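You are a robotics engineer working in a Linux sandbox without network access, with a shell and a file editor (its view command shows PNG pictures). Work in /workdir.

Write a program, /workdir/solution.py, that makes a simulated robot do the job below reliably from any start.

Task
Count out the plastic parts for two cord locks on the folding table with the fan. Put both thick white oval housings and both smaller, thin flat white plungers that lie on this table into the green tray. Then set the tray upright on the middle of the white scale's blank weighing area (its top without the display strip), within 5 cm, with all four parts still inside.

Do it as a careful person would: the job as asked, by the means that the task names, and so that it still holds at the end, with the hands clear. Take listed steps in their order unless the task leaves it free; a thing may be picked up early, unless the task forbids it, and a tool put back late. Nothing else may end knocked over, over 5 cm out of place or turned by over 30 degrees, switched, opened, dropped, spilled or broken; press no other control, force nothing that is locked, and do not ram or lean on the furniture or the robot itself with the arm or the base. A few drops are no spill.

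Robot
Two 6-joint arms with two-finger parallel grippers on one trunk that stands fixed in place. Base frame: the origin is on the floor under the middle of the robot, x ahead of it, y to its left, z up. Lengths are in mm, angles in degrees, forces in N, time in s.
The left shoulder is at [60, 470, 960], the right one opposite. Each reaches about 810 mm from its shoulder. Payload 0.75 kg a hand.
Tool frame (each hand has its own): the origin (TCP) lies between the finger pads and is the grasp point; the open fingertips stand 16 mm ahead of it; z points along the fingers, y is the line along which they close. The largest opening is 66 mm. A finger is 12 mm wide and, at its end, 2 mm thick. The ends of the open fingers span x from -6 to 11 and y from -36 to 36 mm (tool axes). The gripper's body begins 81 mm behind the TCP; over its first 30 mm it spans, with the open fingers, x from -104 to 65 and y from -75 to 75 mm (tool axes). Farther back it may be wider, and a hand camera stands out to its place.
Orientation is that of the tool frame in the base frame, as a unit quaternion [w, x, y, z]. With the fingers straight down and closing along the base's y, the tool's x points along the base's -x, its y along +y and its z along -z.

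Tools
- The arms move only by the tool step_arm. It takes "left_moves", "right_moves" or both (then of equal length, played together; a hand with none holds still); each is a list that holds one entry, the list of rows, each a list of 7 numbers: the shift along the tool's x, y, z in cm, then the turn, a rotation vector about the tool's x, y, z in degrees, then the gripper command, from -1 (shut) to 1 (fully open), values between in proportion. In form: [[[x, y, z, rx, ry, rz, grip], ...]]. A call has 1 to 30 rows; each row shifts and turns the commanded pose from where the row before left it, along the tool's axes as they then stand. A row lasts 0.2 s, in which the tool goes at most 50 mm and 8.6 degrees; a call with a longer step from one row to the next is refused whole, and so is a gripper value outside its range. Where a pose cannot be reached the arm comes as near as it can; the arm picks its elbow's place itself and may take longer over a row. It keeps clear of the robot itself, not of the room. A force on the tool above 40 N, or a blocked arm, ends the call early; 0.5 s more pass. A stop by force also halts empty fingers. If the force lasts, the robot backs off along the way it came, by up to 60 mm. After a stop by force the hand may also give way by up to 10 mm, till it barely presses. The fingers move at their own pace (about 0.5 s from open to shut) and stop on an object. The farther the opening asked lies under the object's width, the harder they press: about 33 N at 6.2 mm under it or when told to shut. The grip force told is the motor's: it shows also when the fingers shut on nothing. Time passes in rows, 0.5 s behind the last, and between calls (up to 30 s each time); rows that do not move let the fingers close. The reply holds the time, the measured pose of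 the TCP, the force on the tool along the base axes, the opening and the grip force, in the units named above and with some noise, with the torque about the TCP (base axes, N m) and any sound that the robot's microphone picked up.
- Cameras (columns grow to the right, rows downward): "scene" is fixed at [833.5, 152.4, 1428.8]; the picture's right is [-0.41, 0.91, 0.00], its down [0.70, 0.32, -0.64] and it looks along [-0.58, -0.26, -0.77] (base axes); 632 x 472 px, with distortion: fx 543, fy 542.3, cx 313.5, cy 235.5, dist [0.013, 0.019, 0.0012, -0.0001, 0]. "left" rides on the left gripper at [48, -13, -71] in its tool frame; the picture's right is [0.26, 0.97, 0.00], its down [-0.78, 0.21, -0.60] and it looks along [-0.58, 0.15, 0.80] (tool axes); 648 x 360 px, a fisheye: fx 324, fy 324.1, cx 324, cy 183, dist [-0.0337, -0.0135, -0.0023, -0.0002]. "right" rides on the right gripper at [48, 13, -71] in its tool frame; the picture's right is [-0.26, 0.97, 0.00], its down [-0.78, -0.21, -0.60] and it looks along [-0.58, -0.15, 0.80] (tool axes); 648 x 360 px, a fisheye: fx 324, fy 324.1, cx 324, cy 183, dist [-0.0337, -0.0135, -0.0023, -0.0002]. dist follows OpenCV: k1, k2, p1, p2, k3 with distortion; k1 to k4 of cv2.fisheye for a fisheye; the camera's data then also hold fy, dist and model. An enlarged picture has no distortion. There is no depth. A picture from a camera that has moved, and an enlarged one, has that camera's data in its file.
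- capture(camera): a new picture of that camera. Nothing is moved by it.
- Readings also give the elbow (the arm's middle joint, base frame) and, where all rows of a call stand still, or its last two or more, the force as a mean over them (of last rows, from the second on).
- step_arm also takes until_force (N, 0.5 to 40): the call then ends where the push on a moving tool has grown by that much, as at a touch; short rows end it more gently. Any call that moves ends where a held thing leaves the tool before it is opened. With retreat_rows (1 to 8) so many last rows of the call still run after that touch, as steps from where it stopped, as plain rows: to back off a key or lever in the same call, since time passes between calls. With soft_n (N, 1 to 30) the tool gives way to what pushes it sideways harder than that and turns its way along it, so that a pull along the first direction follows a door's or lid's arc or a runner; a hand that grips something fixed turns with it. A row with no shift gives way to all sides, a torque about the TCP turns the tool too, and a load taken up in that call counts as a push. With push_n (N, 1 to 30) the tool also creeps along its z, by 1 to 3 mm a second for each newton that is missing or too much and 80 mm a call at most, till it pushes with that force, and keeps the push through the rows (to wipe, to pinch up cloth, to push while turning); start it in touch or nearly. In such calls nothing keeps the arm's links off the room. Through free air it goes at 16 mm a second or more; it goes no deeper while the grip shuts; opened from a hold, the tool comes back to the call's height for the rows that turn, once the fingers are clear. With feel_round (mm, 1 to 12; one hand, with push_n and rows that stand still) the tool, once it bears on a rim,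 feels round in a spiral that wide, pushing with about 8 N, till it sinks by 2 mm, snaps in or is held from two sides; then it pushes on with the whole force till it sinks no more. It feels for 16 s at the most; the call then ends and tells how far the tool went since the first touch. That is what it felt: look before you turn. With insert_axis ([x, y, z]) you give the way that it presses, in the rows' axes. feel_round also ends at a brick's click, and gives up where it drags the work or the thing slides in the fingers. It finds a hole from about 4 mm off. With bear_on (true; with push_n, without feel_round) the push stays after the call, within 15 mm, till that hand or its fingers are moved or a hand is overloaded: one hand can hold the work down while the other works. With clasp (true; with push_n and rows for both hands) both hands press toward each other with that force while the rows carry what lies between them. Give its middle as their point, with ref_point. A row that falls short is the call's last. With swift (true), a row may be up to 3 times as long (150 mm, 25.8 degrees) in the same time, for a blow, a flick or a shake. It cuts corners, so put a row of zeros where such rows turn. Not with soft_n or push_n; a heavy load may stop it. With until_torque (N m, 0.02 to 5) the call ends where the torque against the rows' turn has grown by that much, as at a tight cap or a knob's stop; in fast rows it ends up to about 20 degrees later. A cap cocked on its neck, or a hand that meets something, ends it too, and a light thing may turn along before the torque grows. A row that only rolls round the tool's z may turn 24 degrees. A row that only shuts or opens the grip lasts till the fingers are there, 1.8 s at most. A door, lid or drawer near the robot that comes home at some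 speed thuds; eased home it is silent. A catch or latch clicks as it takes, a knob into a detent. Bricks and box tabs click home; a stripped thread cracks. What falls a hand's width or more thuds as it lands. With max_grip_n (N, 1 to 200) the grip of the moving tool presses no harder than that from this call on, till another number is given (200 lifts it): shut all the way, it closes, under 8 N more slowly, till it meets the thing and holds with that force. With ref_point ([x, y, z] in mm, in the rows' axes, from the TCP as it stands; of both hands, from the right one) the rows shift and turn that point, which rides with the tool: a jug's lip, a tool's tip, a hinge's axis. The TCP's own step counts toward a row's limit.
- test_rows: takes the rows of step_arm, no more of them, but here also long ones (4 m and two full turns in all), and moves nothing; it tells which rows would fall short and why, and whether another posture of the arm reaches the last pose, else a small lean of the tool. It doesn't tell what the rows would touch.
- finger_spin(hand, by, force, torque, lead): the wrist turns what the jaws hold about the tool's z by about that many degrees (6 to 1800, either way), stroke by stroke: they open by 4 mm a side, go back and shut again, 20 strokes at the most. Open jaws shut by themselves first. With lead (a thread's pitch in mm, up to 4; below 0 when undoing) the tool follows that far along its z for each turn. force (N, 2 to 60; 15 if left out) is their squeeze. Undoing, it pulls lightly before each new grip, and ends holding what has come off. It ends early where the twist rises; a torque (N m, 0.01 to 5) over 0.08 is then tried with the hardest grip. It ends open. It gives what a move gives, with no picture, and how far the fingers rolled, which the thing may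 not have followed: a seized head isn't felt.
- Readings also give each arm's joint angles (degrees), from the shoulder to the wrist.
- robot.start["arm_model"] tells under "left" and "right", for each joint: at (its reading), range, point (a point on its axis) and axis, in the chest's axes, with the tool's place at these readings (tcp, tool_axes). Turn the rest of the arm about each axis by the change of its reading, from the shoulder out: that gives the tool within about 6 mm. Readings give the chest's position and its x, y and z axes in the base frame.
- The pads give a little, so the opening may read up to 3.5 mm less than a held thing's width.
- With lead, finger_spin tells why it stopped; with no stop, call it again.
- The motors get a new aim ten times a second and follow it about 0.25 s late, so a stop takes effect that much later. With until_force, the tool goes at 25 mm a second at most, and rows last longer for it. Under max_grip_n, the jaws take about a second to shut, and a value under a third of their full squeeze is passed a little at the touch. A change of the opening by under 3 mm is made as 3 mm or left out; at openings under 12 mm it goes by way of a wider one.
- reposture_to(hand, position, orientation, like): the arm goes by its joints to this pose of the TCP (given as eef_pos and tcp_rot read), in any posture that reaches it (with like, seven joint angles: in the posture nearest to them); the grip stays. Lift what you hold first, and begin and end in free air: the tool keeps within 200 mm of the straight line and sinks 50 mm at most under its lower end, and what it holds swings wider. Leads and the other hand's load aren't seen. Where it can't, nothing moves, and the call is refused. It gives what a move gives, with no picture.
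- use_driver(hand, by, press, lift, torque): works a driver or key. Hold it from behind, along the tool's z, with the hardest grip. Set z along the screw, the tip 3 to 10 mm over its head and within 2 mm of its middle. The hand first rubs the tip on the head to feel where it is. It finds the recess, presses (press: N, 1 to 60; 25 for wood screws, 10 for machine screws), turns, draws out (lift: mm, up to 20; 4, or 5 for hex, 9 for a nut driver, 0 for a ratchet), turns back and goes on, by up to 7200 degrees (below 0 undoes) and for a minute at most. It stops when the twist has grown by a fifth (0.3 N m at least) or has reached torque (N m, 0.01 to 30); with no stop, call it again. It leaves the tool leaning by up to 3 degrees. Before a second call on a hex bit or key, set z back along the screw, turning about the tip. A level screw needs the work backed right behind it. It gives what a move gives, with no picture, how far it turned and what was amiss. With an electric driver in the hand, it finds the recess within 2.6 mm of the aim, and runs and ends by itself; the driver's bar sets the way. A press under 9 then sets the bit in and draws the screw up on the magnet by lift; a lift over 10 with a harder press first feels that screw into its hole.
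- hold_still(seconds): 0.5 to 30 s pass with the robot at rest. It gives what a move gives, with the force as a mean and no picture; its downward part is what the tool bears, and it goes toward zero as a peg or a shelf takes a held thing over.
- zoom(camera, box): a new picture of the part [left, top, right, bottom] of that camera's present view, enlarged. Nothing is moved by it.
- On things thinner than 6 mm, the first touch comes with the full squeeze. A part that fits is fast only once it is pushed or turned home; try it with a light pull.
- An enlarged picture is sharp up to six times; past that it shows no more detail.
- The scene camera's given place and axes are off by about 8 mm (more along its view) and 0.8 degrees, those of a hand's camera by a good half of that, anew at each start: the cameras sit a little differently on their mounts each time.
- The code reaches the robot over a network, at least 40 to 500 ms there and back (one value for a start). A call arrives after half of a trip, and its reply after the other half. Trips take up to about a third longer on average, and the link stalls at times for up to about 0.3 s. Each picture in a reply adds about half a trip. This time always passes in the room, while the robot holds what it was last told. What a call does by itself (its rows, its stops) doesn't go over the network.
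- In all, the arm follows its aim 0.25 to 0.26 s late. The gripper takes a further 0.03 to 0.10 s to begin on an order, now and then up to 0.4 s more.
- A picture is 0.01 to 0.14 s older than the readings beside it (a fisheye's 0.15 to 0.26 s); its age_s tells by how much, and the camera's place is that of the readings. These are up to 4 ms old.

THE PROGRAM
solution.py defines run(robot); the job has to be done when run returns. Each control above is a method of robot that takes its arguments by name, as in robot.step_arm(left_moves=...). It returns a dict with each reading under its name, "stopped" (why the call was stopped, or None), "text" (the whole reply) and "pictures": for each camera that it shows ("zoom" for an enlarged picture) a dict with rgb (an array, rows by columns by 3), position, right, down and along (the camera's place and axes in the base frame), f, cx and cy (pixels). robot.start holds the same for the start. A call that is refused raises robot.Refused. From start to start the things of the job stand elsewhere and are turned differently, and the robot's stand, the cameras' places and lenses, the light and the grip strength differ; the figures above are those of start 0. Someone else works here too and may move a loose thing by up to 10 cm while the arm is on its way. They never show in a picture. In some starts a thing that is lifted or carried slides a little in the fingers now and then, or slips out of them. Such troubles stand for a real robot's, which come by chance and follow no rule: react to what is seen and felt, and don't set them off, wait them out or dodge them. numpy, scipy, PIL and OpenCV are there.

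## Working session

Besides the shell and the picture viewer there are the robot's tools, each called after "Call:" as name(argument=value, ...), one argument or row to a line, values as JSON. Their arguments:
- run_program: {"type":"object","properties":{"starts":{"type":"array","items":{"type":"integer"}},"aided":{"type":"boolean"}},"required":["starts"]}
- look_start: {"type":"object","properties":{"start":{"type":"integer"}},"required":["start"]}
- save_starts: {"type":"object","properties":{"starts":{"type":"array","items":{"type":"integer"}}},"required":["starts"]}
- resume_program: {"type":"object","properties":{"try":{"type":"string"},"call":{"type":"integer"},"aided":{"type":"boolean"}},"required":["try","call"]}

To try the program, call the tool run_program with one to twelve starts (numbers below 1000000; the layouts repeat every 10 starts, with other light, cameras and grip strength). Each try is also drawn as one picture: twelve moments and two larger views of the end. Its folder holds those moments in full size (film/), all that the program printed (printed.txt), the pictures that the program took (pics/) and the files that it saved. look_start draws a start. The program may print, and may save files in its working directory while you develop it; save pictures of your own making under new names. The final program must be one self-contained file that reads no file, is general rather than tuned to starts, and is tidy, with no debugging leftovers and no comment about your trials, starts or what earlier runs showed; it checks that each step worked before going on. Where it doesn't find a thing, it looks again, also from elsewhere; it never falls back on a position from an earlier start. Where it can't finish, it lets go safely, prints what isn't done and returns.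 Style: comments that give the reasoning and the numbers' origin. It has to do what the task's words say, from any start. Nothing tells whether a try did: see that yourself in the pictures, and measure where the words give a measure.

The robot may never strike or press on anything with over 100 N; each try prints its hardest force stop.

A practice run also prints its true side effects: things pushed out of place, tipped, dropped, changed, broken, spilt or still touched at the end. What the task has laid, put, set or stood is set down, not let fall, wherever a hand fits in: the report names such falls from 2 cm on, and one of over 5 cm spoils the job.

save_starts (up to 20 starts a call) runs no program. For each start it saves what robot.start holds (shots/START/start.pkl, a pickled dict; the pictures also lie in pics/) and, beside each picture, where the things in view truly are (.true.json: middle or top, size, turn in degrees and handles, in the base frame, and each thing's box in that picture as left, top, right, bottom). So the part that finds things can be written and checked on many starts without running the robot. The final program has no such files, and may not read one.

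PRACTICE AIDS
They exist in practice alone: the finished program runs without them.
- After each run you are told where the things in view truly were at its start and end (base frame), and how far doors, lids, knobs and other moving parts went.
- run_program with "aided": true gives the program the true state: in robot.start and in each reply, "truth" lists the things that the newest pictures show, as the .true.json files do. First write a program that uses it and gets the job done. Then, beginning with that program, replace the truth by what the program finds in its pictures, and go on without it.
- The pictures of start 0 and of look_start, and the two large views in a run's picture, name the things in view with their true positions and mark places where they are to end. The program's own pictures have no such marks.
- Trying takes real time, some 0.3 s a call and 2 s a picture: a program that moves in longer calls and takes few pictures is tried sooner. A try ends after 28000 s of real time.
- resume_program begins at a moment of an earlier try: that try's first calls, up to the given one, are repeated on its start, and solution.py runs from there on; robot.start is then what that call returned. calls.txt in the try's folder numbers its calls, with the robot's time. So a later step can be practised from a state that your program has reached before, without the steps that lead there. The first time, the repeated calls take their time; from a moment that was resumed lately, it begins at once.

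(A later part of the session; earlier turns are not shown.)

```bash
cd /workdir/dev && cat build.sh && sh build.sh clean && wc /workdir/solution.py && grep -n -i "hook" /workdir/solution.py; sed -n 1,420p /workdir/solution.py
```

```text
cd /workdir/dev
cat p1_things.py p2_vision.py p3_arm.py p4_plan.py p5_job.py > clean.py
if [ "$1" = clean ]; then cp clean.py ../solution.py; else cat clean.py hook.py > ../solution.py; fi
python3 -c "import sys;sys.path.insert(0,'/workdir');sys.dont_write_bytecode=True;import solution"
 1378  8840 69611 /workdir/solution.py
"""Put two cord-lock housings and two plungers into the green tray, then set the tray on the scale.

The job runs in rounds. Each round looks into the tray and does the next thing that is missing, so a
part that slipped or a thing that someone moved is met as it is seen. The scene camera only tells
roughly where things are. All aiming is done with the working hand's camera and from close by, where
the few degrees of error in the arm's readings come to a millimetre or two. Heights are felt.

Lengths are in mm and angles in degrees, in the base frame unless a comment says "tool".
"""
import itertools
from collections import Counter
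from copy import copy
from dataclasses import dataclass, replace
from functools import cached_property, lru_cache

import cv2
import numpy as np
from scipy import ndimage
from scipy.optimize import least_squares
from scipy.spatial.transform import Rotation

X, Y, Z = np.eye(3)


class Setback(Exception):
    """A step did not work; the next round looks afresh."""


# ------------------------------------------------------------------------------------ the things

@dataclass(frozen=True)
class Shape:
    """A rounded rectangle with a height. Its length lies along the thing's own x."""
    name: str
    length: float
    width: float
    corner: float
    height: float
    sections: tuple = ((0, 0),)   # depths under the top, each with the outline's inset there


# The things' own measures. The table's height is only a first guess: every grasp feels for it.
TABLE_Z = 700.0
HOUSING = Shape("housing", 24, 16, 7, 8, ((0, 2.2), (1.2, 0.7), (4, 0), (6.8, 0.7)))
PLUNGER = Shape("plunger", 17.5, 12, 2, 3.5, ((0, 0), (3.2, 0)))
TRAY = Shape("tray", 140, 110, 17, 35, ((0, 0), (3, 0), (17, 5), (25, 6), (33, 7)))
SCALE = Shape("scale", 220, 170, 20, 18, ((0, 2.5),))   # its x points away from the display strip
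BUTTON = Shape("tare button", 20, 20, 10, 22)
FAN = Shape("fan", 212, 212, 106, 10)                   # the edge of its round foot
POST = Shape("beaker", 60, 60, 30, 110)                 # a piece of a standing thing such as the beaker
WANTED = {HOUSING: 2, PLUNGER: 2}
HOLE_PITCH, HOLE_RADIUS = 10.0, 2.3           # the two cord holes of either part
PLUNGER_HOLES_OFF_AXIS = 2.2
TRAY_FLOOR = 3.0                              # above its underside
TRAY_FLANGE, TRAY_WALL = 6.0, 9.0             # from the rim's outer edge to the wall's top, and to its foot
BLANK_MIDDLE = (18.0, 0.0)                    # the display strip takes 36 mm of the scale's length
TARE_BUTTON = (-86.0, -55.0)
FAN_HEAD_HEIGHT, FAN_HEAD_RADIUS = 265, 142   # a ball round guard and motor, whichever way they face

# The part of the table's plane that is searched: all that the arms reach, and the fan behind it.
FIELD_MIDDLE, FIELD_HALF = np.array([530.0, -50.0]), np.array([370.0, 550.0])


def turn(axis, angle):
    return Rotation.from_rotvec(np.asarray(axis) * angle, degrees=True).as_matrix()


def wrap(angle, period=360.0):
    return (angle + period / 2) % period - period / 2


def norm(vectors):
    return np.linalg.norm(vectors, axis=-1)


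def bearing(vector):
    return np.degrees(np.arctan2(vector[1], vector[0]))


def toward(angle):
    return np.array([np.cos(np.radians(angle)), np.sin(np.radians(angle))])


def ramp(value, zero, one):
    """0 at `zero`, 1 at `one`, linear in between and level beyond."""
    return np.clip((value - zero) / (one - zero), 0, 1)


@dataclass(eq=False, frozen=True)
class Thing:
    shape: Shape
    xy: np.ndarray
    yaw: float = 0.0
    base: float = TABLE_Z
    score: float = 0.0

    @property
    def top(self):
        return self.base + self.shape.height

    @property
    def foot(self):
        return np.append(self.xy, self.base)

    @cached_property
    def axes(self):
        return np.c_[toward(self.yaw), toward(self.yaw + 90)]

    def at(self, own_xy):
        return self.xy + np.asarray(own_xy) @ self.axes.T

    def own(self, points):
        return (points[..., :2] - self.xy) @ self.axes

    def beside(self, points):
        """Distance of points from the outline, seen from above; negative inside."""
        shape = self.shape
        q = np.abs(self.own(points)) - [shape.length / 2 - shape.corner, shape.width / 2 - shape.corner]
        return norm(np.maximum(q, 0)) + np.minimum(q.max(-1), 0) - shape.corner

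    def gap(self, points):
        """Least distance of points from the thing. If they reach into the tray, only its wall counts."""
        beside = self.beside(points)
        if self.shape is TRAY and beside[np.argmin(points[:, 2])] < -TRAY_WALL:
            beside = np.maximum(beside, -TRAY_FLANGE - 1 - beside)
        return np.maximum(beside, points[:, 2] - self.top).min()

    def outlines_from(self, eye, xy):
        """`beside` for each section as it appears from the eye, for points in the plane of the top."""
        slopes = (xy - eye[:2]) / (eye[2] - self.top)
        return np.array([self.beside(xy + depth * slopes) + inset for depth, inset in self.shape.sections])


# ---------------------------------------------------------------------------------------- seeing

def grid(middle, half, step):
    """Points round `middle`, indexed [row along y, column along x]."""
    nx, ny = np.ceil(np.broadcast_to(half, 2) / step).astype(int)
    return middle + step * np.stack(np.meshgrid(np.arange(-nx, nx + 1), np.arange(-ny, ny + 1)), -1)


def disc(radius):
    return cv2.getStructuringElement(cv2.MORPH_ELLIPSE, (2 * radius + 1, 2 * radius + 1))


def correlate(layer, kernel):
    return cv2.filter2D(layer, -1, kernel.astype(np.float32), borderType=cv2.BORDER_CONSTANT)


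class View:
    """One picture with its camera. `shift` corrects the camera's stated place."""

    def __init__(self, picture, shift=0.0):
        self.rgb = cv2.GaussianBlur(np.asarray(picture["rgb"], np.float32), (0, 0), 0.8)
        self.position = np.asarray(picture["position"], float) + shift
        self.axes = np.array([picture["right"], picture["down"], picture["along"]], float).T
        self.focal = np.array([picture["f"], picture.get("fy", picture["f"])])
        self.centre = np.array([picture["cx"], picture["cy"]])
        self.fisheye = picture.get("model") == "fisheye"
        self.dist = picture.get("dist", np.zeros(5))

    def project(self, points):
        """Pixels of points, by OpenCV's lens models; far outside for what lies over 75 degrees off axis."""
        x, y, z = np.moveaxis((points - self.position) @ self.axes, -1, 0)
        r = np.hypot(x, y) + 1e-9
        angle = np.minimum(np.arctan2(r, z), 1.31)
        if self.fisheye:
            gain = angle * np.polyval([*self.dist[::-1], 1], angle ** 2) / r
            u, v = x * gain, y * gain
        else:
            k1, k2, p1, p2, k3 = self.dist
            x, y = x * np.tan(angle) / r, y * np.tan(angle) / r
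            r2 = x * x + y * y
            gain = np.polyval([k3, k2, k1, 1], r2)
            u = x * gain + 2 * p1 * x * y + p2 * (r2 + 2 * x * x)
            v = y * gain + 2 * p2 * x * y + p1 * (r2 + 2 * y * y)
        return np.where((angle < 1.31)[..., None], np.stack([u, v], -1) * self.focal + self.centre, -1e4)

    def from_above(self, layer, xy, z):
        """A layer of the picture laid out on the grid `xy` in the plane at height z; 0 where unseen."""
        pixels = self.project(np.dstack([xy, np.full(xy.shape[:2], z)])).astype(np.float32)
        return cv2.remap(layer.astype(np.float32), pixels, None, cv2.INTER_LINEAR)

    def box_round(self, point, radius):
        """The zoom box that holds a level circle round the point; None if that is out of view."""
        angles = np.radians(np.arange(0, 360, 30))
        pixels = self.project(point + radius * np.c_[np.cos(angles), np.sin(angles), 0 * angles])
        size = self.rgb.shape[1::-1]
        low, high = np.clip(pixels.min(0), 0, size), np.clip(pixels.max(0), 0, size)
        return [int(v) for v in (*low, *high)] if (high - low).min() >= 16 else None

    def free_of(self, bodies):
        """The pixels that lie inside the lens's circle and beside the convex bodies."""
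        free = cv2.circle(np.zeros(self.value.shape, np.uint8), self.centre.astype(int), int(self.focal[0]), 1, -1)
        for body in bodies:
            cv2.fillConvexPoly(free, cv2.convexHull(self.project(body).astype(np.int32)), 0)
        return cv2.erode(free, disc(4), borderValue=0)

    def moved_by(self, motion):
        view = copy(self)
        view.position, view.axes = motion.of(self.position), motion.R @ self.axes
        return view

    # Colours are judged by ratios, and brightness against the picture's own, as exposure and cast vary.

    @cached_property
    def value(self):
        return self.rgb.max(2) + 1

    @cached_property
    def brightness(self):
        return self.value / np.percentile(self.value, 90)

    @cached_property
    def paleness(self):
        """The weakest channel: high for white alone, low for yellow, green and the black robot."""
        return self.rgb.min(2)

    @cached_property
    def yellowness(self):
        """About 0.5 on the table, 0.2 where it is overexposed, and near 0 on white."""
        return (self.rgb[..., :2].min(2) - self.rgb[..., 2]) / self.value

    @cached_property
    def green(self):
        """Glare turns the tray's rim cyan, so blue may be as strong as green."""
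        r, g, b = np.moveaxis(self.rgb, 2, 0) / self.value
        return ramp(g - r, 0.06, 0.16) * ramp(g - b, -0.03, 0.01) * ramp(self.brightness, 0.12, 0.22)

    @cached_property
    def table(self):
        r, g, _ = np.moveaxis(self.rgb, 2, 0) / self.value
        return ramp(self.yellowness, 0.12, 0.2) * ramp(g - r, 0.1, 0.02) * ramp(self.brightness, 0.3, 0.45)

    @cached_property
    def white(self):
        return (ramp(self.yellowness, 0.18, 0.1) * ramp(self.paleness / self.value, 0.58, 0.7)
                * ramp(self.brightness, 0.5, 0.68) * (1 - self.green))

    def colours_of(self, shape):
        """The layer that shows a large thing, and the one that shows what may lie round it."""
        return (self.green, self.table + self.white) if shape is TRAY else (self.white, self.table)

    def whiter_than_ground(self, middle, z):
        """The blue that a pixel has beyond the share which the ground round `middle` has.

        Yellow and green are both poor in blue, so this holds in glare and in shadow.
        """
        blue, rest = self.rgb[..., 2], self.rgb[..., :2].max(2) + 1
        share, lit = (self.from_above(layer, grid(middle, 28, 1.5), z) for layer in (blue / rest, self.value))
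        ground = np.percentile(np.append(share[(lit > 100) & (share < 0.9)], 0), 70)
        ground = np.clip(ground + 0.03, 0.5, 0.85)
        return np.clip((blue - ground * rest) / (1 - ground), 0, blue)


def find_outline(view, guess, half, turning=90, apart_from=None):
    """The tray, the scale or the fan's foot, within `half` of the guessed place and `turning` of its turn.

    The score is about the share of the outline that shows the thing's colour inside and not outside.
    What the black robot hides counts neither way, so a partly hidden thing is still placed rightly.
    """
    shape, best = guess.shape, guess
    reach = np.hypot(shape.length, shape.width) / 2 + shape.height + 15
    # A few degrees of camera error stretch a picture by some per cent, hence the bands' widths.
    for step, band, span in ((6, 18, half), (3, 10, 24), (1.5, shape.length / 25, 6)):
        xy = grid(best.xy, span + reach, step)
        inner, outer = (view.from_above(layer, xy, best.top) for layer in view.colours_of(shape))
        allowed = ((np.abs(xy - best.xy) <= span) & (np.abs(xy - guess.xy) <= half)).all(-1)
        if apart_from:
            allowed &= apart_from.beside(xy) > shape.width / 3
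        # Where only one straight edge shows, a faint pull toward the guess settles the place along it.
        bias = np.where(allowed, -0.01 * norm((xy - guess.xy) / half), -9)
        yaws = guess.yaw + np.arange(-turning, turning + 1, 7.5) if step > 2 else best.yaw + np.arange(-6, 7, 1.5)
        tried = []
        for yaw in yaws if turning else [guess.yaw]:
            d = replace(best, yaw=yaw).outlines_from(view.position, grid(best.xy, reach, step)).min(0)
            edge = -np.sign(d) * ramp(np.abs(d), 0, 0.4 * band) * ramp(np.abs(d), 1.5 * band, 0.6 * band)
            inside, outside, body = (k / k.sum() for k in (edge.clip(0), (-edge).clip(0), d < -band))
            # Both colours have to show, and no table may show through the thing.
            score = (np.sqrt((correlate(inner, inside) * correlate(outer, outside)).clip(0))
                     - 0.5 * correlate(inner, outside) - correlate(outer, 0.5 * inside + body) + bias)
            i = np.unravel_index(np.argmax(score), score.shape)
            tried.append(replace(guess, xy=xy[i], yaw=yaw, score=float(score[i])))
        best = max(tried, key=lambda thing: thing.score)
    return best


def face_scale(view, scale):
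    """The scale with its x pointing away from the display, or None if the dark tare button isn't seen."""
    xy = grid(scale.xy, 140, 1.5)
    pale = view.from_above(view.paleness, xy, scale.top)
    # The button is 19 mm across and has white all round it, which a fingertip in front of the scale has not.
    around = cv2.erode(pale, disc(12) - np.pad(disc(10), 2))
    spots = (around - correlate(pale, disc(5) / disc(5).sum())) / (pale.max() + 1)
    ways = [scale, replace(scale, yaw=scale.yaw + 180)]
    darkness = [spots[norm(xy - way.at(TARE_BUTTON)) < 12].max() for way in ways]
    return ways[int(np.argmax(darkness))] if max(darkness) > max(0.15, 2 * min(darkness)) else None


def find_table(views, xy):
    """How far inside the table's edge each point of a 4 mm grid lies; small things on it count as table."""
    bare = np.any([view.from_above(view.table * (view.yellowness > 0.3), xy, TABLE_Z) > 0.5 for view in views], 0)
    top = ndimage.binary_fill_holes(cv2.morphologyEx(bare.astype(np.uint8), cv2.MORPH_CLOSE, disc(15)))
    return 4 * ndimage.distance_transform_edt(top)


def find_posts(views, xy, open_table):
    """Where white things stand up from the open table.

    From its foot to 90 mm up such a place looks white in some steep view (in a flat one the table's own
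    glare would too), and no view shows the table through it.
    """
    standing, empty = np.zeros((2, *xy.shape[:2]), bool)
    for view in views:
        whitish = (view.paleness > 0.55 * view.value) & (view.brightness > 0.4) & (view.yellowness < 0.22)
        whitish = ndimage.binary_fill_holes(whitish & (view.green < 0.5))
        column = np.all([view.from_above(whitish, xy, TABLE_Z + h) > 0.5 for h in (20, 45, 70, 90)], 0)
        standing |= ndimage.binary_erosion(column, disc(2)) & (norm(xy - view.position[:2]) < 300)
        empty |= ndimage.binary_erosion(view.from_above(view.table, xy, TABLE_Z + 50) > 0.5, disc(2))
    places = xy[standing & open_table & ~empty]
    return [Thing(POST, place) for place in 20.0 * np.unique(np.round(places / 20), axis=0)]


def find_specks(view):
    """Pale spots of about a part's size with table round them, likeliest first."""
    xy = grid(FIELD_MIDDLE, FIELD_HALF, 2)
    pale, table, bright = (view.from_above(layer, xy, TABLE_Z + 4)
                           for layer in (view.paleness, view.table, view.brightness))
    # The top hat keeps what is under 40 mm across, so a part stands out even against the scale's edge.
    raised = cv2.morphologyEx(pale, cv2.MORPH_TOPHAT, disc(10))
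    mask = (raised > np.maximum(30, 0.45 * cv2.dilate(raised, disc(6)))) & (bright > 0.4)
    labels, _ = ndimage.label(cv2.morphologyEx(mask.astype(np.uint8), cv2.MORPH_CLOSE, disc(1)))
    specks = []
    for number, cut in enumerate(ndimage.find_objects(labels), 1):
        extent = 2 * max(c.stop - c.start for c in cut)
        cut = tuple(slice(max(c.start - 7, 0), c.stop + 7) for c in cut)
        blob = (labels[cut] == number).astype(np.uint8)
        area = 4 * blob.sum()
        # From half a plunger up to three parts that touch.
        if 70 <= area <= 1500 and extent <= 80:
            on_table = table[cut][cv2.dilate(blob, disc(6)) > cv2.dilate(blob, disc(2))].mean()
            if on_table > 0.35:
                likeness = on_table * min(area, 250) * raised[cut][blob > 0].mean()
                specks.append((likeness, xy[cut][blob > 0].mean(0)))
    return [place for _, place in sorted(specks, key=lambda speck: -speck[0])]


def part_template(part, eye, step):
    """A part's whiteness from the eye, drawn in the plane of its top, and the mask of what is compared."""
    xy = grid(part.xy, 20, step)
    outlines = part.outlines_from(eye, xy)
    # The lower half lies in shade.
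    whole, lit = outlines.min(0), outlines[:len(outlines) // 2].min(0)
    picture = 0.5 * ramp(whole, 0.5, -0.5) + 0.5 * ramp(lit, 0.5, -0.5)
    for side in (-0.5, 0.5):
        hole = part.at([side * HOLE_PITCH, PLUNGER_HOLES_OFF_AXIS * (part.shape is PLUNGER)])
        picture -= 0.7 * ramp(norm(xy - hole) - HOLE_RADIUS, 0.5, -0.5)
    return picture, (whole < 2.0).astype(float)


def find_parts(view, middle, half, base=TABLE_Z, least=0.68):
    """The parts within `half` of `middle`, best first, by normalised correlation with their pictures."""
    step, white = 0.5, view.whiter_than_ground(middle, base)

    def match(shape, xy, yaws):
        pale = view.from_above(white, xy, base + shape.height) - 100
        scores = []
        for yaw in yaws:
            picture, mask = part_template(Thing(shape, middle, yaw, base), view.position, step)
            mask /= mask.sum()
            picture -= (picture * mask).sum()
            # The added 10 grey levels of spread keep grain on an even ground from matching.
            spread = correlate(pale * pale, mask) - correlate(pale, mask) ** 2 + 10 ** 2
            scores.append(correlate(pale, picture * mask) / np.sqrt(spread * (picture ** 2 * mask).sum()))
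        return np.max(scores, 0), yaws[np.argmax(scores, 0)]

    candidates = []
    xy = grid(middle, half + 16, step)
    for shape, period in ((HOUSING, 180), (PLUNGER, 360)):
        score, yaw = match(shape, xy, np.arange(0, period, 15.0))
        peaks = (score == ndimage.maximum_filter(score, 13)) & (score > least - 0.1)
        for i in zip(*np.nonzero(peaks & (np.abs(xy - middle) <= half).all(-1))):
            near = grid(xy[i], 22, step)
            fine, fine_yaw = match(shape, near, yaw[i] + np.arange(-10, 11, 2.0))
            j = np.unravel_index(np.argmax(fine * (norm(near - xy[i]) <= 2)), fine.shape)
            candidates.append(Thing(shape, near[j], fine_yaw[j], base, float(fine[j])))
    parts = []
    for part in sorted(candidates, key=lambda thing: -thing.score):
        if part.score > least and all(other.beside(part.xy) > 4 for other in parts):
            parts.append(part)
    return parts


# -------------------------------------------------------------------------------------- the arms

UPPER_ARM, FOREARM, HAND = 305.9, 300.0, 199.7   # link lengths, from the arm model
MAX_STRETCH = 570.0   # shoulder to wrist; from 585 of the 606 mm on, friction reads as the 40 N that stop a call
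OPEN = 66.0
FULL_GRIP, GENTLE_GRIP = 200.0, 10.0             # N; a hard squeeze could shoot a rounded part away
TIP_Z, TIP_X = 16.0, (0.4, 10.5)                 # tool: the edge in which a finger ends
TIP = np.array([5.5, 0.0, TIP_Z])                # tool: midway between those two edges
FINGERS_DOWN = np.diag([-1.0, 1.0, -1.0])
BENCH_X, BENCH_Z = 181.0, 833.0                  # front and top of the bench that the arms stand on

# By friction and weight, waist, shoulder and elbow stop short of their command by SAG + FRICTION
# when they last turned left or down, and by SAG - FRICTION otherwise (command less reading).
SAG, FRICTION = np.array([0.0, -0.27, -0.07]), np.array([0.12, 1.0, 0.4])


def attitude(heading, lean=0.0, roll=0.0):
    """Tool axes with the fingers down and the camera facing along `heading`.

    A lean points the fingers that way too and keeps both tips level; a roll tips them toward the tool's -y.
    """
    return turn(Z, heading) @ FINGERS_DOWN @ turn(X, roll) @ turn(Y, -lean)


def lean_of(R):
    return -np.degrees(np.arcsin(R[2, 0]))
```

```bash
sed -n 420,860p /workdir/solution.py
```

```text
@lru_cache
def hand_points(opening):
    """Tool: points on the hand's surface."""
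    # A finger is a wedge that widens and thickens from its tip; `h` is the way back from there.
    points = [(x, side * (opening / 2 + y), TIP_Z - h)
              for h in (0, 4, 8, 14, 20, 27, 34, 42, 52, 65, 80) for side in (-1, 1)
              for x in np.linspace(TIP_X[0] - 1 - 0.33 * h, TIP_X[1] + 1 + 0.25 * h, 3)
              for y in (0, min(2 + 0.42 * h, 28))]
    for low, high, counts in (((-25, -80, -112), (25, 80, -70), (2, 7, 2)),       # finger rail
                              ((35, -28, -90), (66, 28, -58), (2, 3, 2)),         # camera
                              ((-112, -28, -145), (-45, 28, -78), (3, 3, 2)),     # bracket opposite it
                              ((-32, -32, -235), (32, 32, -130), (3, 3, 4))):     # wrist
        points += itertools.product(*map(np.linspace, low, high, counts))
    return np.array(points)


@dataclass(eq=False)
class Pose:
    p: np.ndarray
    R: np.ndarray

    @classmethod
    def putting(cls, tool_point, place, R):
        return cls(np.asarray(place, float) - R @ tool_point, R)

    def of(self, tool_points):
        return self.p + tool_points @ self.R.T

    def shifted(self, shift):
        return Pose(self.p + shift, self.R)

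    def angle_to(self, other):
        return np.degrees(Rotation.from_matrix(self.R.T @ other.R).magnitude())


def find_mount_error(view, pose, opening):
    """Tool: how far a hand's camera sits from its stated place, and the share of edges that agree.

    The fingers are in every picture and their shape is known, so the shift is sought that lays their
    edges on the steps from dark to light.
    """
    points, normals = [], []
    for side in (-1, 1):
        near, far = (np.array([x, side * opening / 2, TIP_Z]) for x in TIP_X[::-1])
        outer = near + [0, side * 1.7, 0]
        inside = view.project(pose.of(near + [2, side * 3, -18]))
        for a, b in ((near, far), (far, far + [-6, side * 1.3, -24]), (outer, outer + [4.8, side * 10, -24])):
            line = pose.of(np.linspace(a, b, 10)[1:-1])
            first, last = view.project(line[[0, -1]])
            normal = (last - first)[::-1] * [1, -1] / norm(last - first)
            points += list(line)
            normals += [normal * np.sign(normal @ (first - inside))] * len(line)
    points, normals = np.array(points), np.array(normals)
    shift = np.zeros(3)
    for span, step, pixels in ((24, 2, 5), (4, 0.8, 2.5), (1.2, 0.3, 1.2)):
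        steps = np.arange(-span, span + step / 2, step)
        shifts = shift + np.array(list(itertools.product(steps, repeat=3)))
        uv = view.project(points - (shifts @ pose.R.T)[:, None])
        value = cv2.GaussianBlur(view.value, (0, 0), pixels / 2)
        light, dark = (cv2.remap(value, (uv + way * pixels * normals).astype(np.float32), None,
                                 cv2.INTER_LINEAR, borderMode=cv2.BORDER_REPLICATE) for way in (1, -1))
        rise = (light - dark) / value.max()
        best = np.argmax((np.sign(rise) * np.sqrt(np.abs(rise))).mean(1))
        shift = shifts[best]
    return shift, float(np.mean(rise[best] > 0.08))


def fit_outline(view, pose, opening, guess):
    """The tray or the scale as placed from the fingertips, and the motion that mends views from that pose.

    A hand is tilted some degrees and raised some millimetres from its reading, which in a slanting view
    stretches a thing by up to a sixth. Its size is known, so these errors are fitted along with its place.
    The thing is None unless a tenth of its outline shows where it should, beyond twice what shows elsewhere.
    """
    unseen = None, Pose(np.zeros(3), np.eye(3))
    hand, step = hand_points(round(opening)), 1.5
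    covers = [hand[(side * hand[:, 1] > 0) & (hand[:, 2] > -40)] for side in (-1, 1)]
    if opening < 30:   # the part between the fingers
        covers.append(TIP + list(itertools.product((-15, 15), (-12, 12), (-10, 4))))
    xy = grid(guess.xy, guess.shape.length, step)
    beside = guess.outlines_from(view.position, xy).min(0)
    free, own = (view.from_above(layer, xy, guess.top) > 0.5
                 for layer in (view.free_of(map(pose.of, covers)), view.colours_of(guess.shape)[0]))
    # The opening takes away what is no wider than a part.
    own = free * cv2.morphologyEx((own & (beside < 35) | ~free).astype(np.uint8), cv2.MORPH_OPEN, disc(7))
    if own[beside < -20].sum() <= 0.5 * free[beside < -20].sum():
        return unseen
    # Both things are convex, so an edge that lies inside the hull belongs to something in front.
    hull = cv2.fillConvexPoly(0 * own, cv2.convexHull(cv2.findNonZero(own)), 1)
    edge = (own > cv2.erode(hull, disc(2))) & ndimage.binary_dilation(free > own) & ndimage.binary_erosion(free)
    rays = np.insert(xy[edge], 2, guess.top, axis=1) - view.position

    def outcome(errors):
        """Six errors, each in units of its usual size."""
        x, y, yaw, tilt_x, tilt_y, height = errors * [25, 25, 8, 3.5, 3.5, 6]
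        thing = replace(guess, xy=guess.xy + [x, y], yaw=guess.yaw + yaw)
        motion = Pose.putting(pose.of(TIP), pose.of(TIP) + height * Z, turn([tilt_x, tilt_y, 0], 1))
        eye, lines = motion.of(view.position), rays @ motion.R.T
        # Blur widens a thing by about a step. On a shaded outer wall its colour may end at any depth.
        gaps = thing.outlines_from(eye, eye[:2] + lines[:, :2] * (thing.top - eye[2]) / lines[:, 2:]) - step
        return thing, motion, np.minimum(gaps[0], 0) + np.maximum(gaps.min(0), 0)

    # A point's pull fades beyond `near` mm. Some ten neighbours err together by 1.5 mm, so each counts as 5.
    errors = np.zeros(6)
    for near in (12, 3):
        errors = least_squares(lambda e: np.r_[near * np.arctan(outcome(e)[2] / near) / 5, e], errors).x
    thing, motion, gaps = outcome(errors)
    score = np.where(np.abs(gaps) < 3, step, -2 * step).sum() / (2 * (guess.shape.length + guess.shape.width))
    return (replace(thing, score=score), motion) if score > 0.1 else unseen


class Arm:
    def __init__(self, robot, side):
        self.robot, self.side = robot, side
        self.shoulder = np.add(robot.start["chest position"], robot.start["arm_model"][side]["point"][1])
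        self.reading = robot.start
        self.opening = OPEN            # as commanded
        self.sense = np.zeros(3)       # the way waist, shoulder and elbow last turned, -1 to 1
        self.mount_error, self.mount_score = np.zeros(3), 0.0
        self.height_error = 0.0        # the fingertips' height reading less TABLE_Z when on the table
        self.mount = (robot.start["pictures"][side]["position"] - self.pose.p) @ self.pose.R

    @property
    def pose(self):
        quaternion = np.roll(self.reading[self.side + "_tcp_rot"], -1)
        return Pose(np.array(self.reading[self.side + "_eef_pos"]) - self.height_error * Z,
                    Rotation.from_quat(quaternion).as_matrix())

    @property
    def tip(self):
        return self.pose.of(TIP)

    @property
    def width(self):
        return self.reading[self.side + "_gripper_width"]

    @property
    def holding(self):
        """Shut on nothing the fingers read 0, on the tray's wall 2 mm, on a part over 10 mm."""
        return self.opening == 0 and self.width > 0.9

    # ---- geometry

    def wrist(self, pose):
        return pose.p - HAND * pose.R[:, 2]

    def stretch(self, pose):
        return norm(self.wrist(pose) - self.shoulder)

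    def posture(self, pose):
        """The angles of waist, shoulder and elbow, the elbow's place, and the axis that it bends about."""
        w = self.wrist(pose) - self.shoulder
        d = np.clip(norm(w), 50, UPPER_ARM + FOREARM - 1)
        raised = np.arctan2(w[2], norm(w[:2])) + np.arccos(
            (UPPER_ARM ** 2 + d * d - FOREARM ** 2) / (2 * UPPER_ARM * d))
        bent = np.arccos((d * d - UPPER_ARM ** 2 - FOREARM ** 2) / (2 * UPPER_ARM * FOREARM))
        ahead = np.append(w[:2] / norm(w[:2]), 0)
        elbow = self.shoulder + UPPER_ARM * (np.cos(raised) * ahead + np.sin(raised) * Z)
        return np.array([bearing(w), -np.degrees(raised), np.degrees(bent)]), elbow, np.cross(Z, ahead)

    def wrist_bend(self, pose):
        """How far the hand points down from the forearm's line."""
        _, elbow, axis = self.posture(pose)
        forearm, fingers = self.wrist(pose) - elbow, pose.R[:, 2]
        return np.degrees(np.arctan2(np.cross(forearm, fingers) @ axis, forearm @ fingers))

    def tilt_and_twist(self, pose):
        """The tool's tilt from straight down (a rotation vector), and its heading less the arm's."""
        axis = np.cross(-Z, pose.R[:, 2])
        tilt = axis / (norm(axis) + 1e-9) * np.degrees(np.arcsin(min(norm(axis), 1)))
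        heading = bearing(turn(tilt, -1) @ -pose.R[:, 0])
        return tilt, wrap(heading - bearing(pose.p - self.shoulder))

    def between(self, start, end, count):
        """Poses along a straight way, the last being `end`. The wrist never turns through its stop."""
        ends = [np.r_[pose.p, tilt, twist + bearing(pose.p - self.shoulder)]
                for pose in (start, end) for tilt, twist in [self.tilt_and_twist(pose)]]
        return [Pose(v[:3], turn(v[3:6], 1) @ attitude(v[6])) for v in np.linspace(*ends, count + 1)[1:]]

    def command_for(self, pose):
        """The command under which the soft joints come to rest at the pose."""
        _, elbow, axis = self.posture(pose)
        waist_lead, shoulder_lead, elbow_lead = SAG + FRICTION * self.sense
        for pivot, rotation in ((elbow, turn(axis, elbow_lead)), (self.shoulder, turn(axis, shoulder_lead)),
                                (self.shoulder, turn(Z, waist_lead))):
            pose = Pose(pivot + rotation @ (pose.p - pivot), rotation @ pose.R)
        return pose

    # ---- moving

    def play(self, rows, **options):
        held = self.holding
        grip = 2 * self.opening / OPEN - 1
        for i in range(0, len(rows), 30):
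            moves = [[float(v) for v in (*row, grip)] for row in rows[i:i + 30]]
            self.reading = self.robot.step_arm(**{self.side + "_moves": [moves]}, **options)
            reason = self.reading["stopped"]
            if reason:
                if "now the measured one" in reason:
                    self.sense = -SAG / FRICTION
                # Fingers that lost their load take up to a second to shut and show it.
                self.reading = self.robot.hold_still(seconds=1.5)
                raise Setback(reason)
        if held and not self.holding:
            raise Setback("the fingers are shut on nothing")

    def move(self, *goals, pace=22.0, settle=1):
        """Go straight from the measured pose through the goals, `pace` mm a row.

        Starting from the measured pose makes each move mend the error of the one before. A joint that
        turns back adds up to 26 mm and 3 degrees to a row, which leaves 22 mm and 5 degrees of its limits.
        The last, still row lets the arm rest before a picture, which is up to 0.26 s old.
        """
        pose, rows = self.pose, []
        if self.stretch(goals[-1]) > max(MAX_STRETCH, self.stretch(pose)) + 10:
            raise Setback(f"the {self.side} arm would have to stretch too far")
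        command, angles = self.command_for(pose), self.posture(pose)[0]
        for goal in goals:
            turning = 8 * pose.angle_to(self.between(pose, goal, 8)[0])
            count = int(max(norm(goal.p - pose.p) / pace, turning / 5)) + 1
            for pose in self.between(pose, goal, count):
                last, last_angles, angles = command, angles, self.posture(pose)[0]
                self.sense = np.clip(self.sense + (angles - last_angles) / 0.3, -1, 1)
                command = self.command_for(pose)
                rows.append([*(last.R.T @ (command.p - last.p) / 10),
                             *Rotation.from_matrix(last.R.T @ command.R).as_rotvec(degrees=True)])
        self.play(rows + [np.zeros(6)] * settle)
        # Friction and sag alone leave the hand up to about 15 mm off.
        if norm(self.pose.p - pose.p) > 25:
            raise Setback(f"the {self.side} hand did not get where it was sent")

    def steer(self, *goals):
        """Go in legs of 35 mm or 15 degrees, so that a load which has little room under it keeps its height."""
        for goal in goals:
            legs = int(max(norm(goal.p - self.pose.p) / 35, goal.angle_to(self.pose) / 15)) + 1
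            for pose in self.between(self.pose, goal, legs):
                self.move(pose, pace=12, settle=0)

    def rise_to(self, tip_z, pace=22.0):
        """Straight up until the fingertips read this height, which has to be so before going sideways."""
        for _ in range(7):
            if self.tip[2] > tip_z - 2.5:
                return
            self.move(self.pose.shifted((tip_z - self.tip[2]) * Z), pace=pace, settle=0)
        raise Setback(f"the {self.side} hand does not rise")

    def grip(self, opening, force=FULL_GRIP):
        """Four rows and the 0.5 s after them cover the fingers' slowest way and their latest start."""
        self.opening = float(np.clip(opening, 0, OPEN))
        self.play([np.zeros(6)] * 4, max_grip_n=force)

    def ease_to(self, goal, back):
        """Come to the goal from the direction `back`. If something is in the way, back off and return False.

        A blocked step of 8 mm presses with about 6 N, too little to make the tray jump. A free one gains
        4 mm or more, except for the first, which friction may swallow.
        """
        ways = [(self.pose.p - goal.p) @ back]
        while ways[-1] > 3 and (len(ways) < 3 or ways[-2] - ways[-1] > 2):
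            self.move(goal.shifted(max(ways[-1] - 8, 0) * back), pace=6, settle=0)
            ways.append((self.pose.p - goal.p) @ back)
        if ways[-1] > 7:
            self.move(self.pose.shifted(20 * back), pace=10, settle=0)
        return ways[-1] <= 7

    def lower_to_touch(self, expected):
        """Lower the fingertips toward the expected place in 2 mm steps until the hand no longer follows.

        The force reading is mostly friction, but the height stops dead at a touch. Friction alone may
        hold the arm for a step, so two are asked for, and up to five the earlier it stops. They press with
        10 N at most, which is then eased.
        """
        heights, steps = [self.tip[2]], 5
        while len(heights) <= steps or np.ptp(heights[-1 - steps:]) > 0.7:
            if heights[-1] < TABLE_Z - 15:
                raise Setback("nothing was felt where the table should be")
            sideways = np.clip(0.5 * (expected - self.tip)[:2], -1, 1)
            self.move(self.pose.shifted(np.append(sideways, -2)), settle=0)
            heights.append(self.tip[2])
            steps = 2 + int(3 * ramp(heights[-1] - expected[2], 0, 9))
        self.play([[*(self.pose.R.T @ Z * (2 * steps - 1) / 10), 0, 0, 0]])

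    def feel_table(self):
        """With the fingers standing on the table, mend the height readings by it."""
        self.height_error += min(self.pose.of(np.array([x, 0, TIP_Z]))[2] for x in TIP_X) - TABLE_Z

    # ---- looking

    def sight(self, distance):
        """Tool: a point on the camera's line of sight that passes just beyond the fingertips' middle."""
        eye = self.mount + self.mount_error
        line = TIP + 8 * Z - eye
        return eye + distance * line / norm(line)

    def view_of(self, picture):
        return View(picture, self.pose.R @ self.mount_error - self.height_error * Z)

    def look(self):
        picture = self.robot.capture(camera=self.side)["pictures"][self.side]
        if self.mount_score < 0.95 and self.width > 60:
            error, score = find_mount_error(View(picture, -self.height_error * Z), self.pose, self.width)
            if score > max(self.mount_score, 0.6):
                self.mount_error, self.mount_score = error, score
        return self.view_of(picture)

    def zoom(self, box):
        return self.view_of(self.robot.zoom(camera=self.side, box=box)["pictures"]["zoom"])

    def fit(self, view, guess):
        return fit_outline(view, self.pose, self.width, guess)


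class SceneCamera:
    def __init__(self, robot):
        self.robot = robot

    def look(self):
        return View(self.robot.capture(camera="scene")["pictures"]["scene"])

    def zoom(self, box):
        return View(self.robot.zoom(camera="scene", box=box)["pictures"]["zoom"])


# -------------------------------------------------------------------------------------- planning

# Choices are ranked by cost. A margin that is just kept costs 10, one that is broken FORBIDDEN.
FORBIDDEN = 100.0
SHOULDER_Y = 470.0    # either shoulder's distance from the robot's middle
MAX_TWIST = 140.0     # the wrist rolls 175 degrees either way, and a tilt takes up some of that
# The least gap and the gap that is ample. Where there is no other way, a finger may graze a light thing.
GAPS = {HOUSING: (-2, 8), PLUNGER: (-2, 8), TRAY: (-3, 14), SCALE: (-1, 12), BUTTON: (3, 15), FAN: (3, 35)}
FINGER_PLAY = 12.0    # opening beyond a part's width: twice the arm's error of 3 mm, on each side
WALL_OPENING = 36.0   # passes the tray's rim with about 12 mm to spare on each side
WALL_DEPTH = 23.0     # how far the fingers reach down the 32 mm wall; they stay above the parts
LEVEL_ROLL = 12.0     # holds the tray level: its wall leans out by 5 degrees, and it droops by 7 in the pads


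def margin_cost(gap, least, ample):
    return 10 * ramp(gap, ample, least) ** 2 + (FORBIDDEN + least - gap) * (gap < least)


@dataclass(eq=False)
class Choice:
    cost: float
    arm: Arm
    pose: Pose
    thing: Thing = None
    span: float = 0.0      # of a part, along the line on which the fingers close
    hold: tuple = ()       # of the tray: the arguments of wall_pose


def cheapest(choices, purpose=None):
    """The best choice that keeps all margins; None if there is none, or a setback if a purpose is named."""
    best = min((c for c in choices if c.cost < FORBIDDEN), key=lambda c: c.cost, default=None)
    if purpose and not best:
        raise Setback("there is no safe way to " + purpose)
    return best


def wall_pose(tray, wall, offset, way, lean):
    """The pose that pinches the wall facing `wall` (own axes), with the camera looking along it one `way`."""
    outward = tray.yaw + wall
    half = (TRAY.width if wall % 180 else TRAY.length) / 2 - TRAY_FLANGE
    rim = tray.xy + half * toward(outward) + offset * toward(outward + 90)
    R = attitude(outward + 90 * way, lean, -way * LEVEL_ROLL)
    return Pose.putting(TIP - WALL_DEPTH * Z, np.append(rim, tray.top), R)


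def wall_look(arm, pinch):
    """The pose, turned like the pinch, that sees its place on the rim and most of the tray round it."""
    return Pose.putting(arm.sight(210), pinch.of(TIP - WALL_DEPTH * Z), pinch.R)


def rest_place(arm):
    """Above the table's near edge on the arm's own side: 100 mm over the bench, out of the other's way."""
    return np.array([265.0, np.copysign(290, arm.shoulder[1]), 950.0])


def rest_pose(arm, watched):
    """At the rest place, with the camera turned to a point of the table."""
    def aim(pose):
        eye = pose.of(arm.sight(0))
        line = np.append(watched, TABLE_Z) - eye
        return (pose.of(arm.sight(1)) - eye) @ line / norm(line)

    return max((Pose(rest_place(arm), attitude(heading, lean))
                for heading in range(-85, 86, 5) for lean in (0, 10, 20)), key=aim)


class Room:
    """Where things are believed to be, and how a hand can move among them."""

    def __init__(self):
        self.tray = self.scale = self.fan = None
        self.posts = []
        self.places = grid(FIELD_MIDDLE, FIELD_HALF + 80, 4)
        self.inland = None   # how far inside the table's edge these places lie
        self.contents = []   # the parts in the tray
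        self.nearby = []     # the parts on the table in the last close look
        self.tried = []      # the poses of all grasps so far, and of looks and ways down that failed

    def support(self, xy):
        """Height under a tray at xy. It begins to ride up where its floor reaches the scale's edge."""
        return TABLE_Z + SCALE.height * ramp(self.scale.beside(xy), TRAY.width / 2 - TRAY_WALL, 0)

    def move_tray(self, tray):
        """Note that the tray has moved, with what lies in it."""
        old, self.tray = self.tray, tray
        self.contents = [replace(part, xy=tray.at(old.own(part.xy)), base=tray.base + TRAY_FLOOR,
                                 yaw=part.yaw + tray.yaw - old.yaw) for part in self.contents]

    def cost(self, arm, pose, opening, ignored=()):
        tilt, twist = arm.tilt_and_twist(pose)
        cost = (2 * margin_cost(MAX_STRETCH - arm.stretch(pose), 0, 45) + margin_cost(MAX_TWIST - abs(twist), 0, 50)
                + abs(twist) / 90 + (norm(tilt) / 18) ** 2)
        # Near a straight wrist the forearm would have to roll over, and the hand lags far behind meanwhile.
        cost += margin_cost(arm.wrist_bend(pose), 12, 25)
        if cost >= FORBIDDEN:
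            return cost
        points = pose.of(hand_points(opening))
        button = self.scale and Thing(BUTTON, self.scale.at(TARE_BUTTON))
        for thing in (self.tray, self.scale, button, self.fan, *self.contents, *self.nearby):
            if thing and thing not in ignored:
                cost += 3 * margin_cost(thing.gap(points), *GAPS[thing.shape])
        if self.posts:
            # They are placed too roughly to forbid anything.
            cost += 30 * ramp(min(post.gap(points) for post in self.posts), 45, -15) ** 2
        if self.fan:
            # The hand also has to come down to the pose, from 60 mm above.
            heads = self.fan.foot + (FAN_HEAD_HEIGHT - np.array([[0], [30], [60]])) * Z
            cost += 3 * margin_cost(norm(points[:, None] - heads).min() - FAN_HEAD_RADIUS, -5, 65)
        cost += margin_cost(np.maximum(points[:, 0] - BENCH_X, points[:, 2] - BENCH_Z).min(), 12, 40)
        # The other hand is at its rest place, within 125 mm of a point 80 mm above its grasp point.
        return cost + margin_cost(norm(points - rest_place(arm) * [1, -1, 1] - 80 * Z).min() - 125, 0, 50)

    def doubt(self, pose):
        """A pose that comes up again has failed before, so it gives way to other good ones."""
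        return 8 * sum(norm(pose.p - other.p) < 25 and pose.angle_to(other) < 35 for other in self.tried)
```

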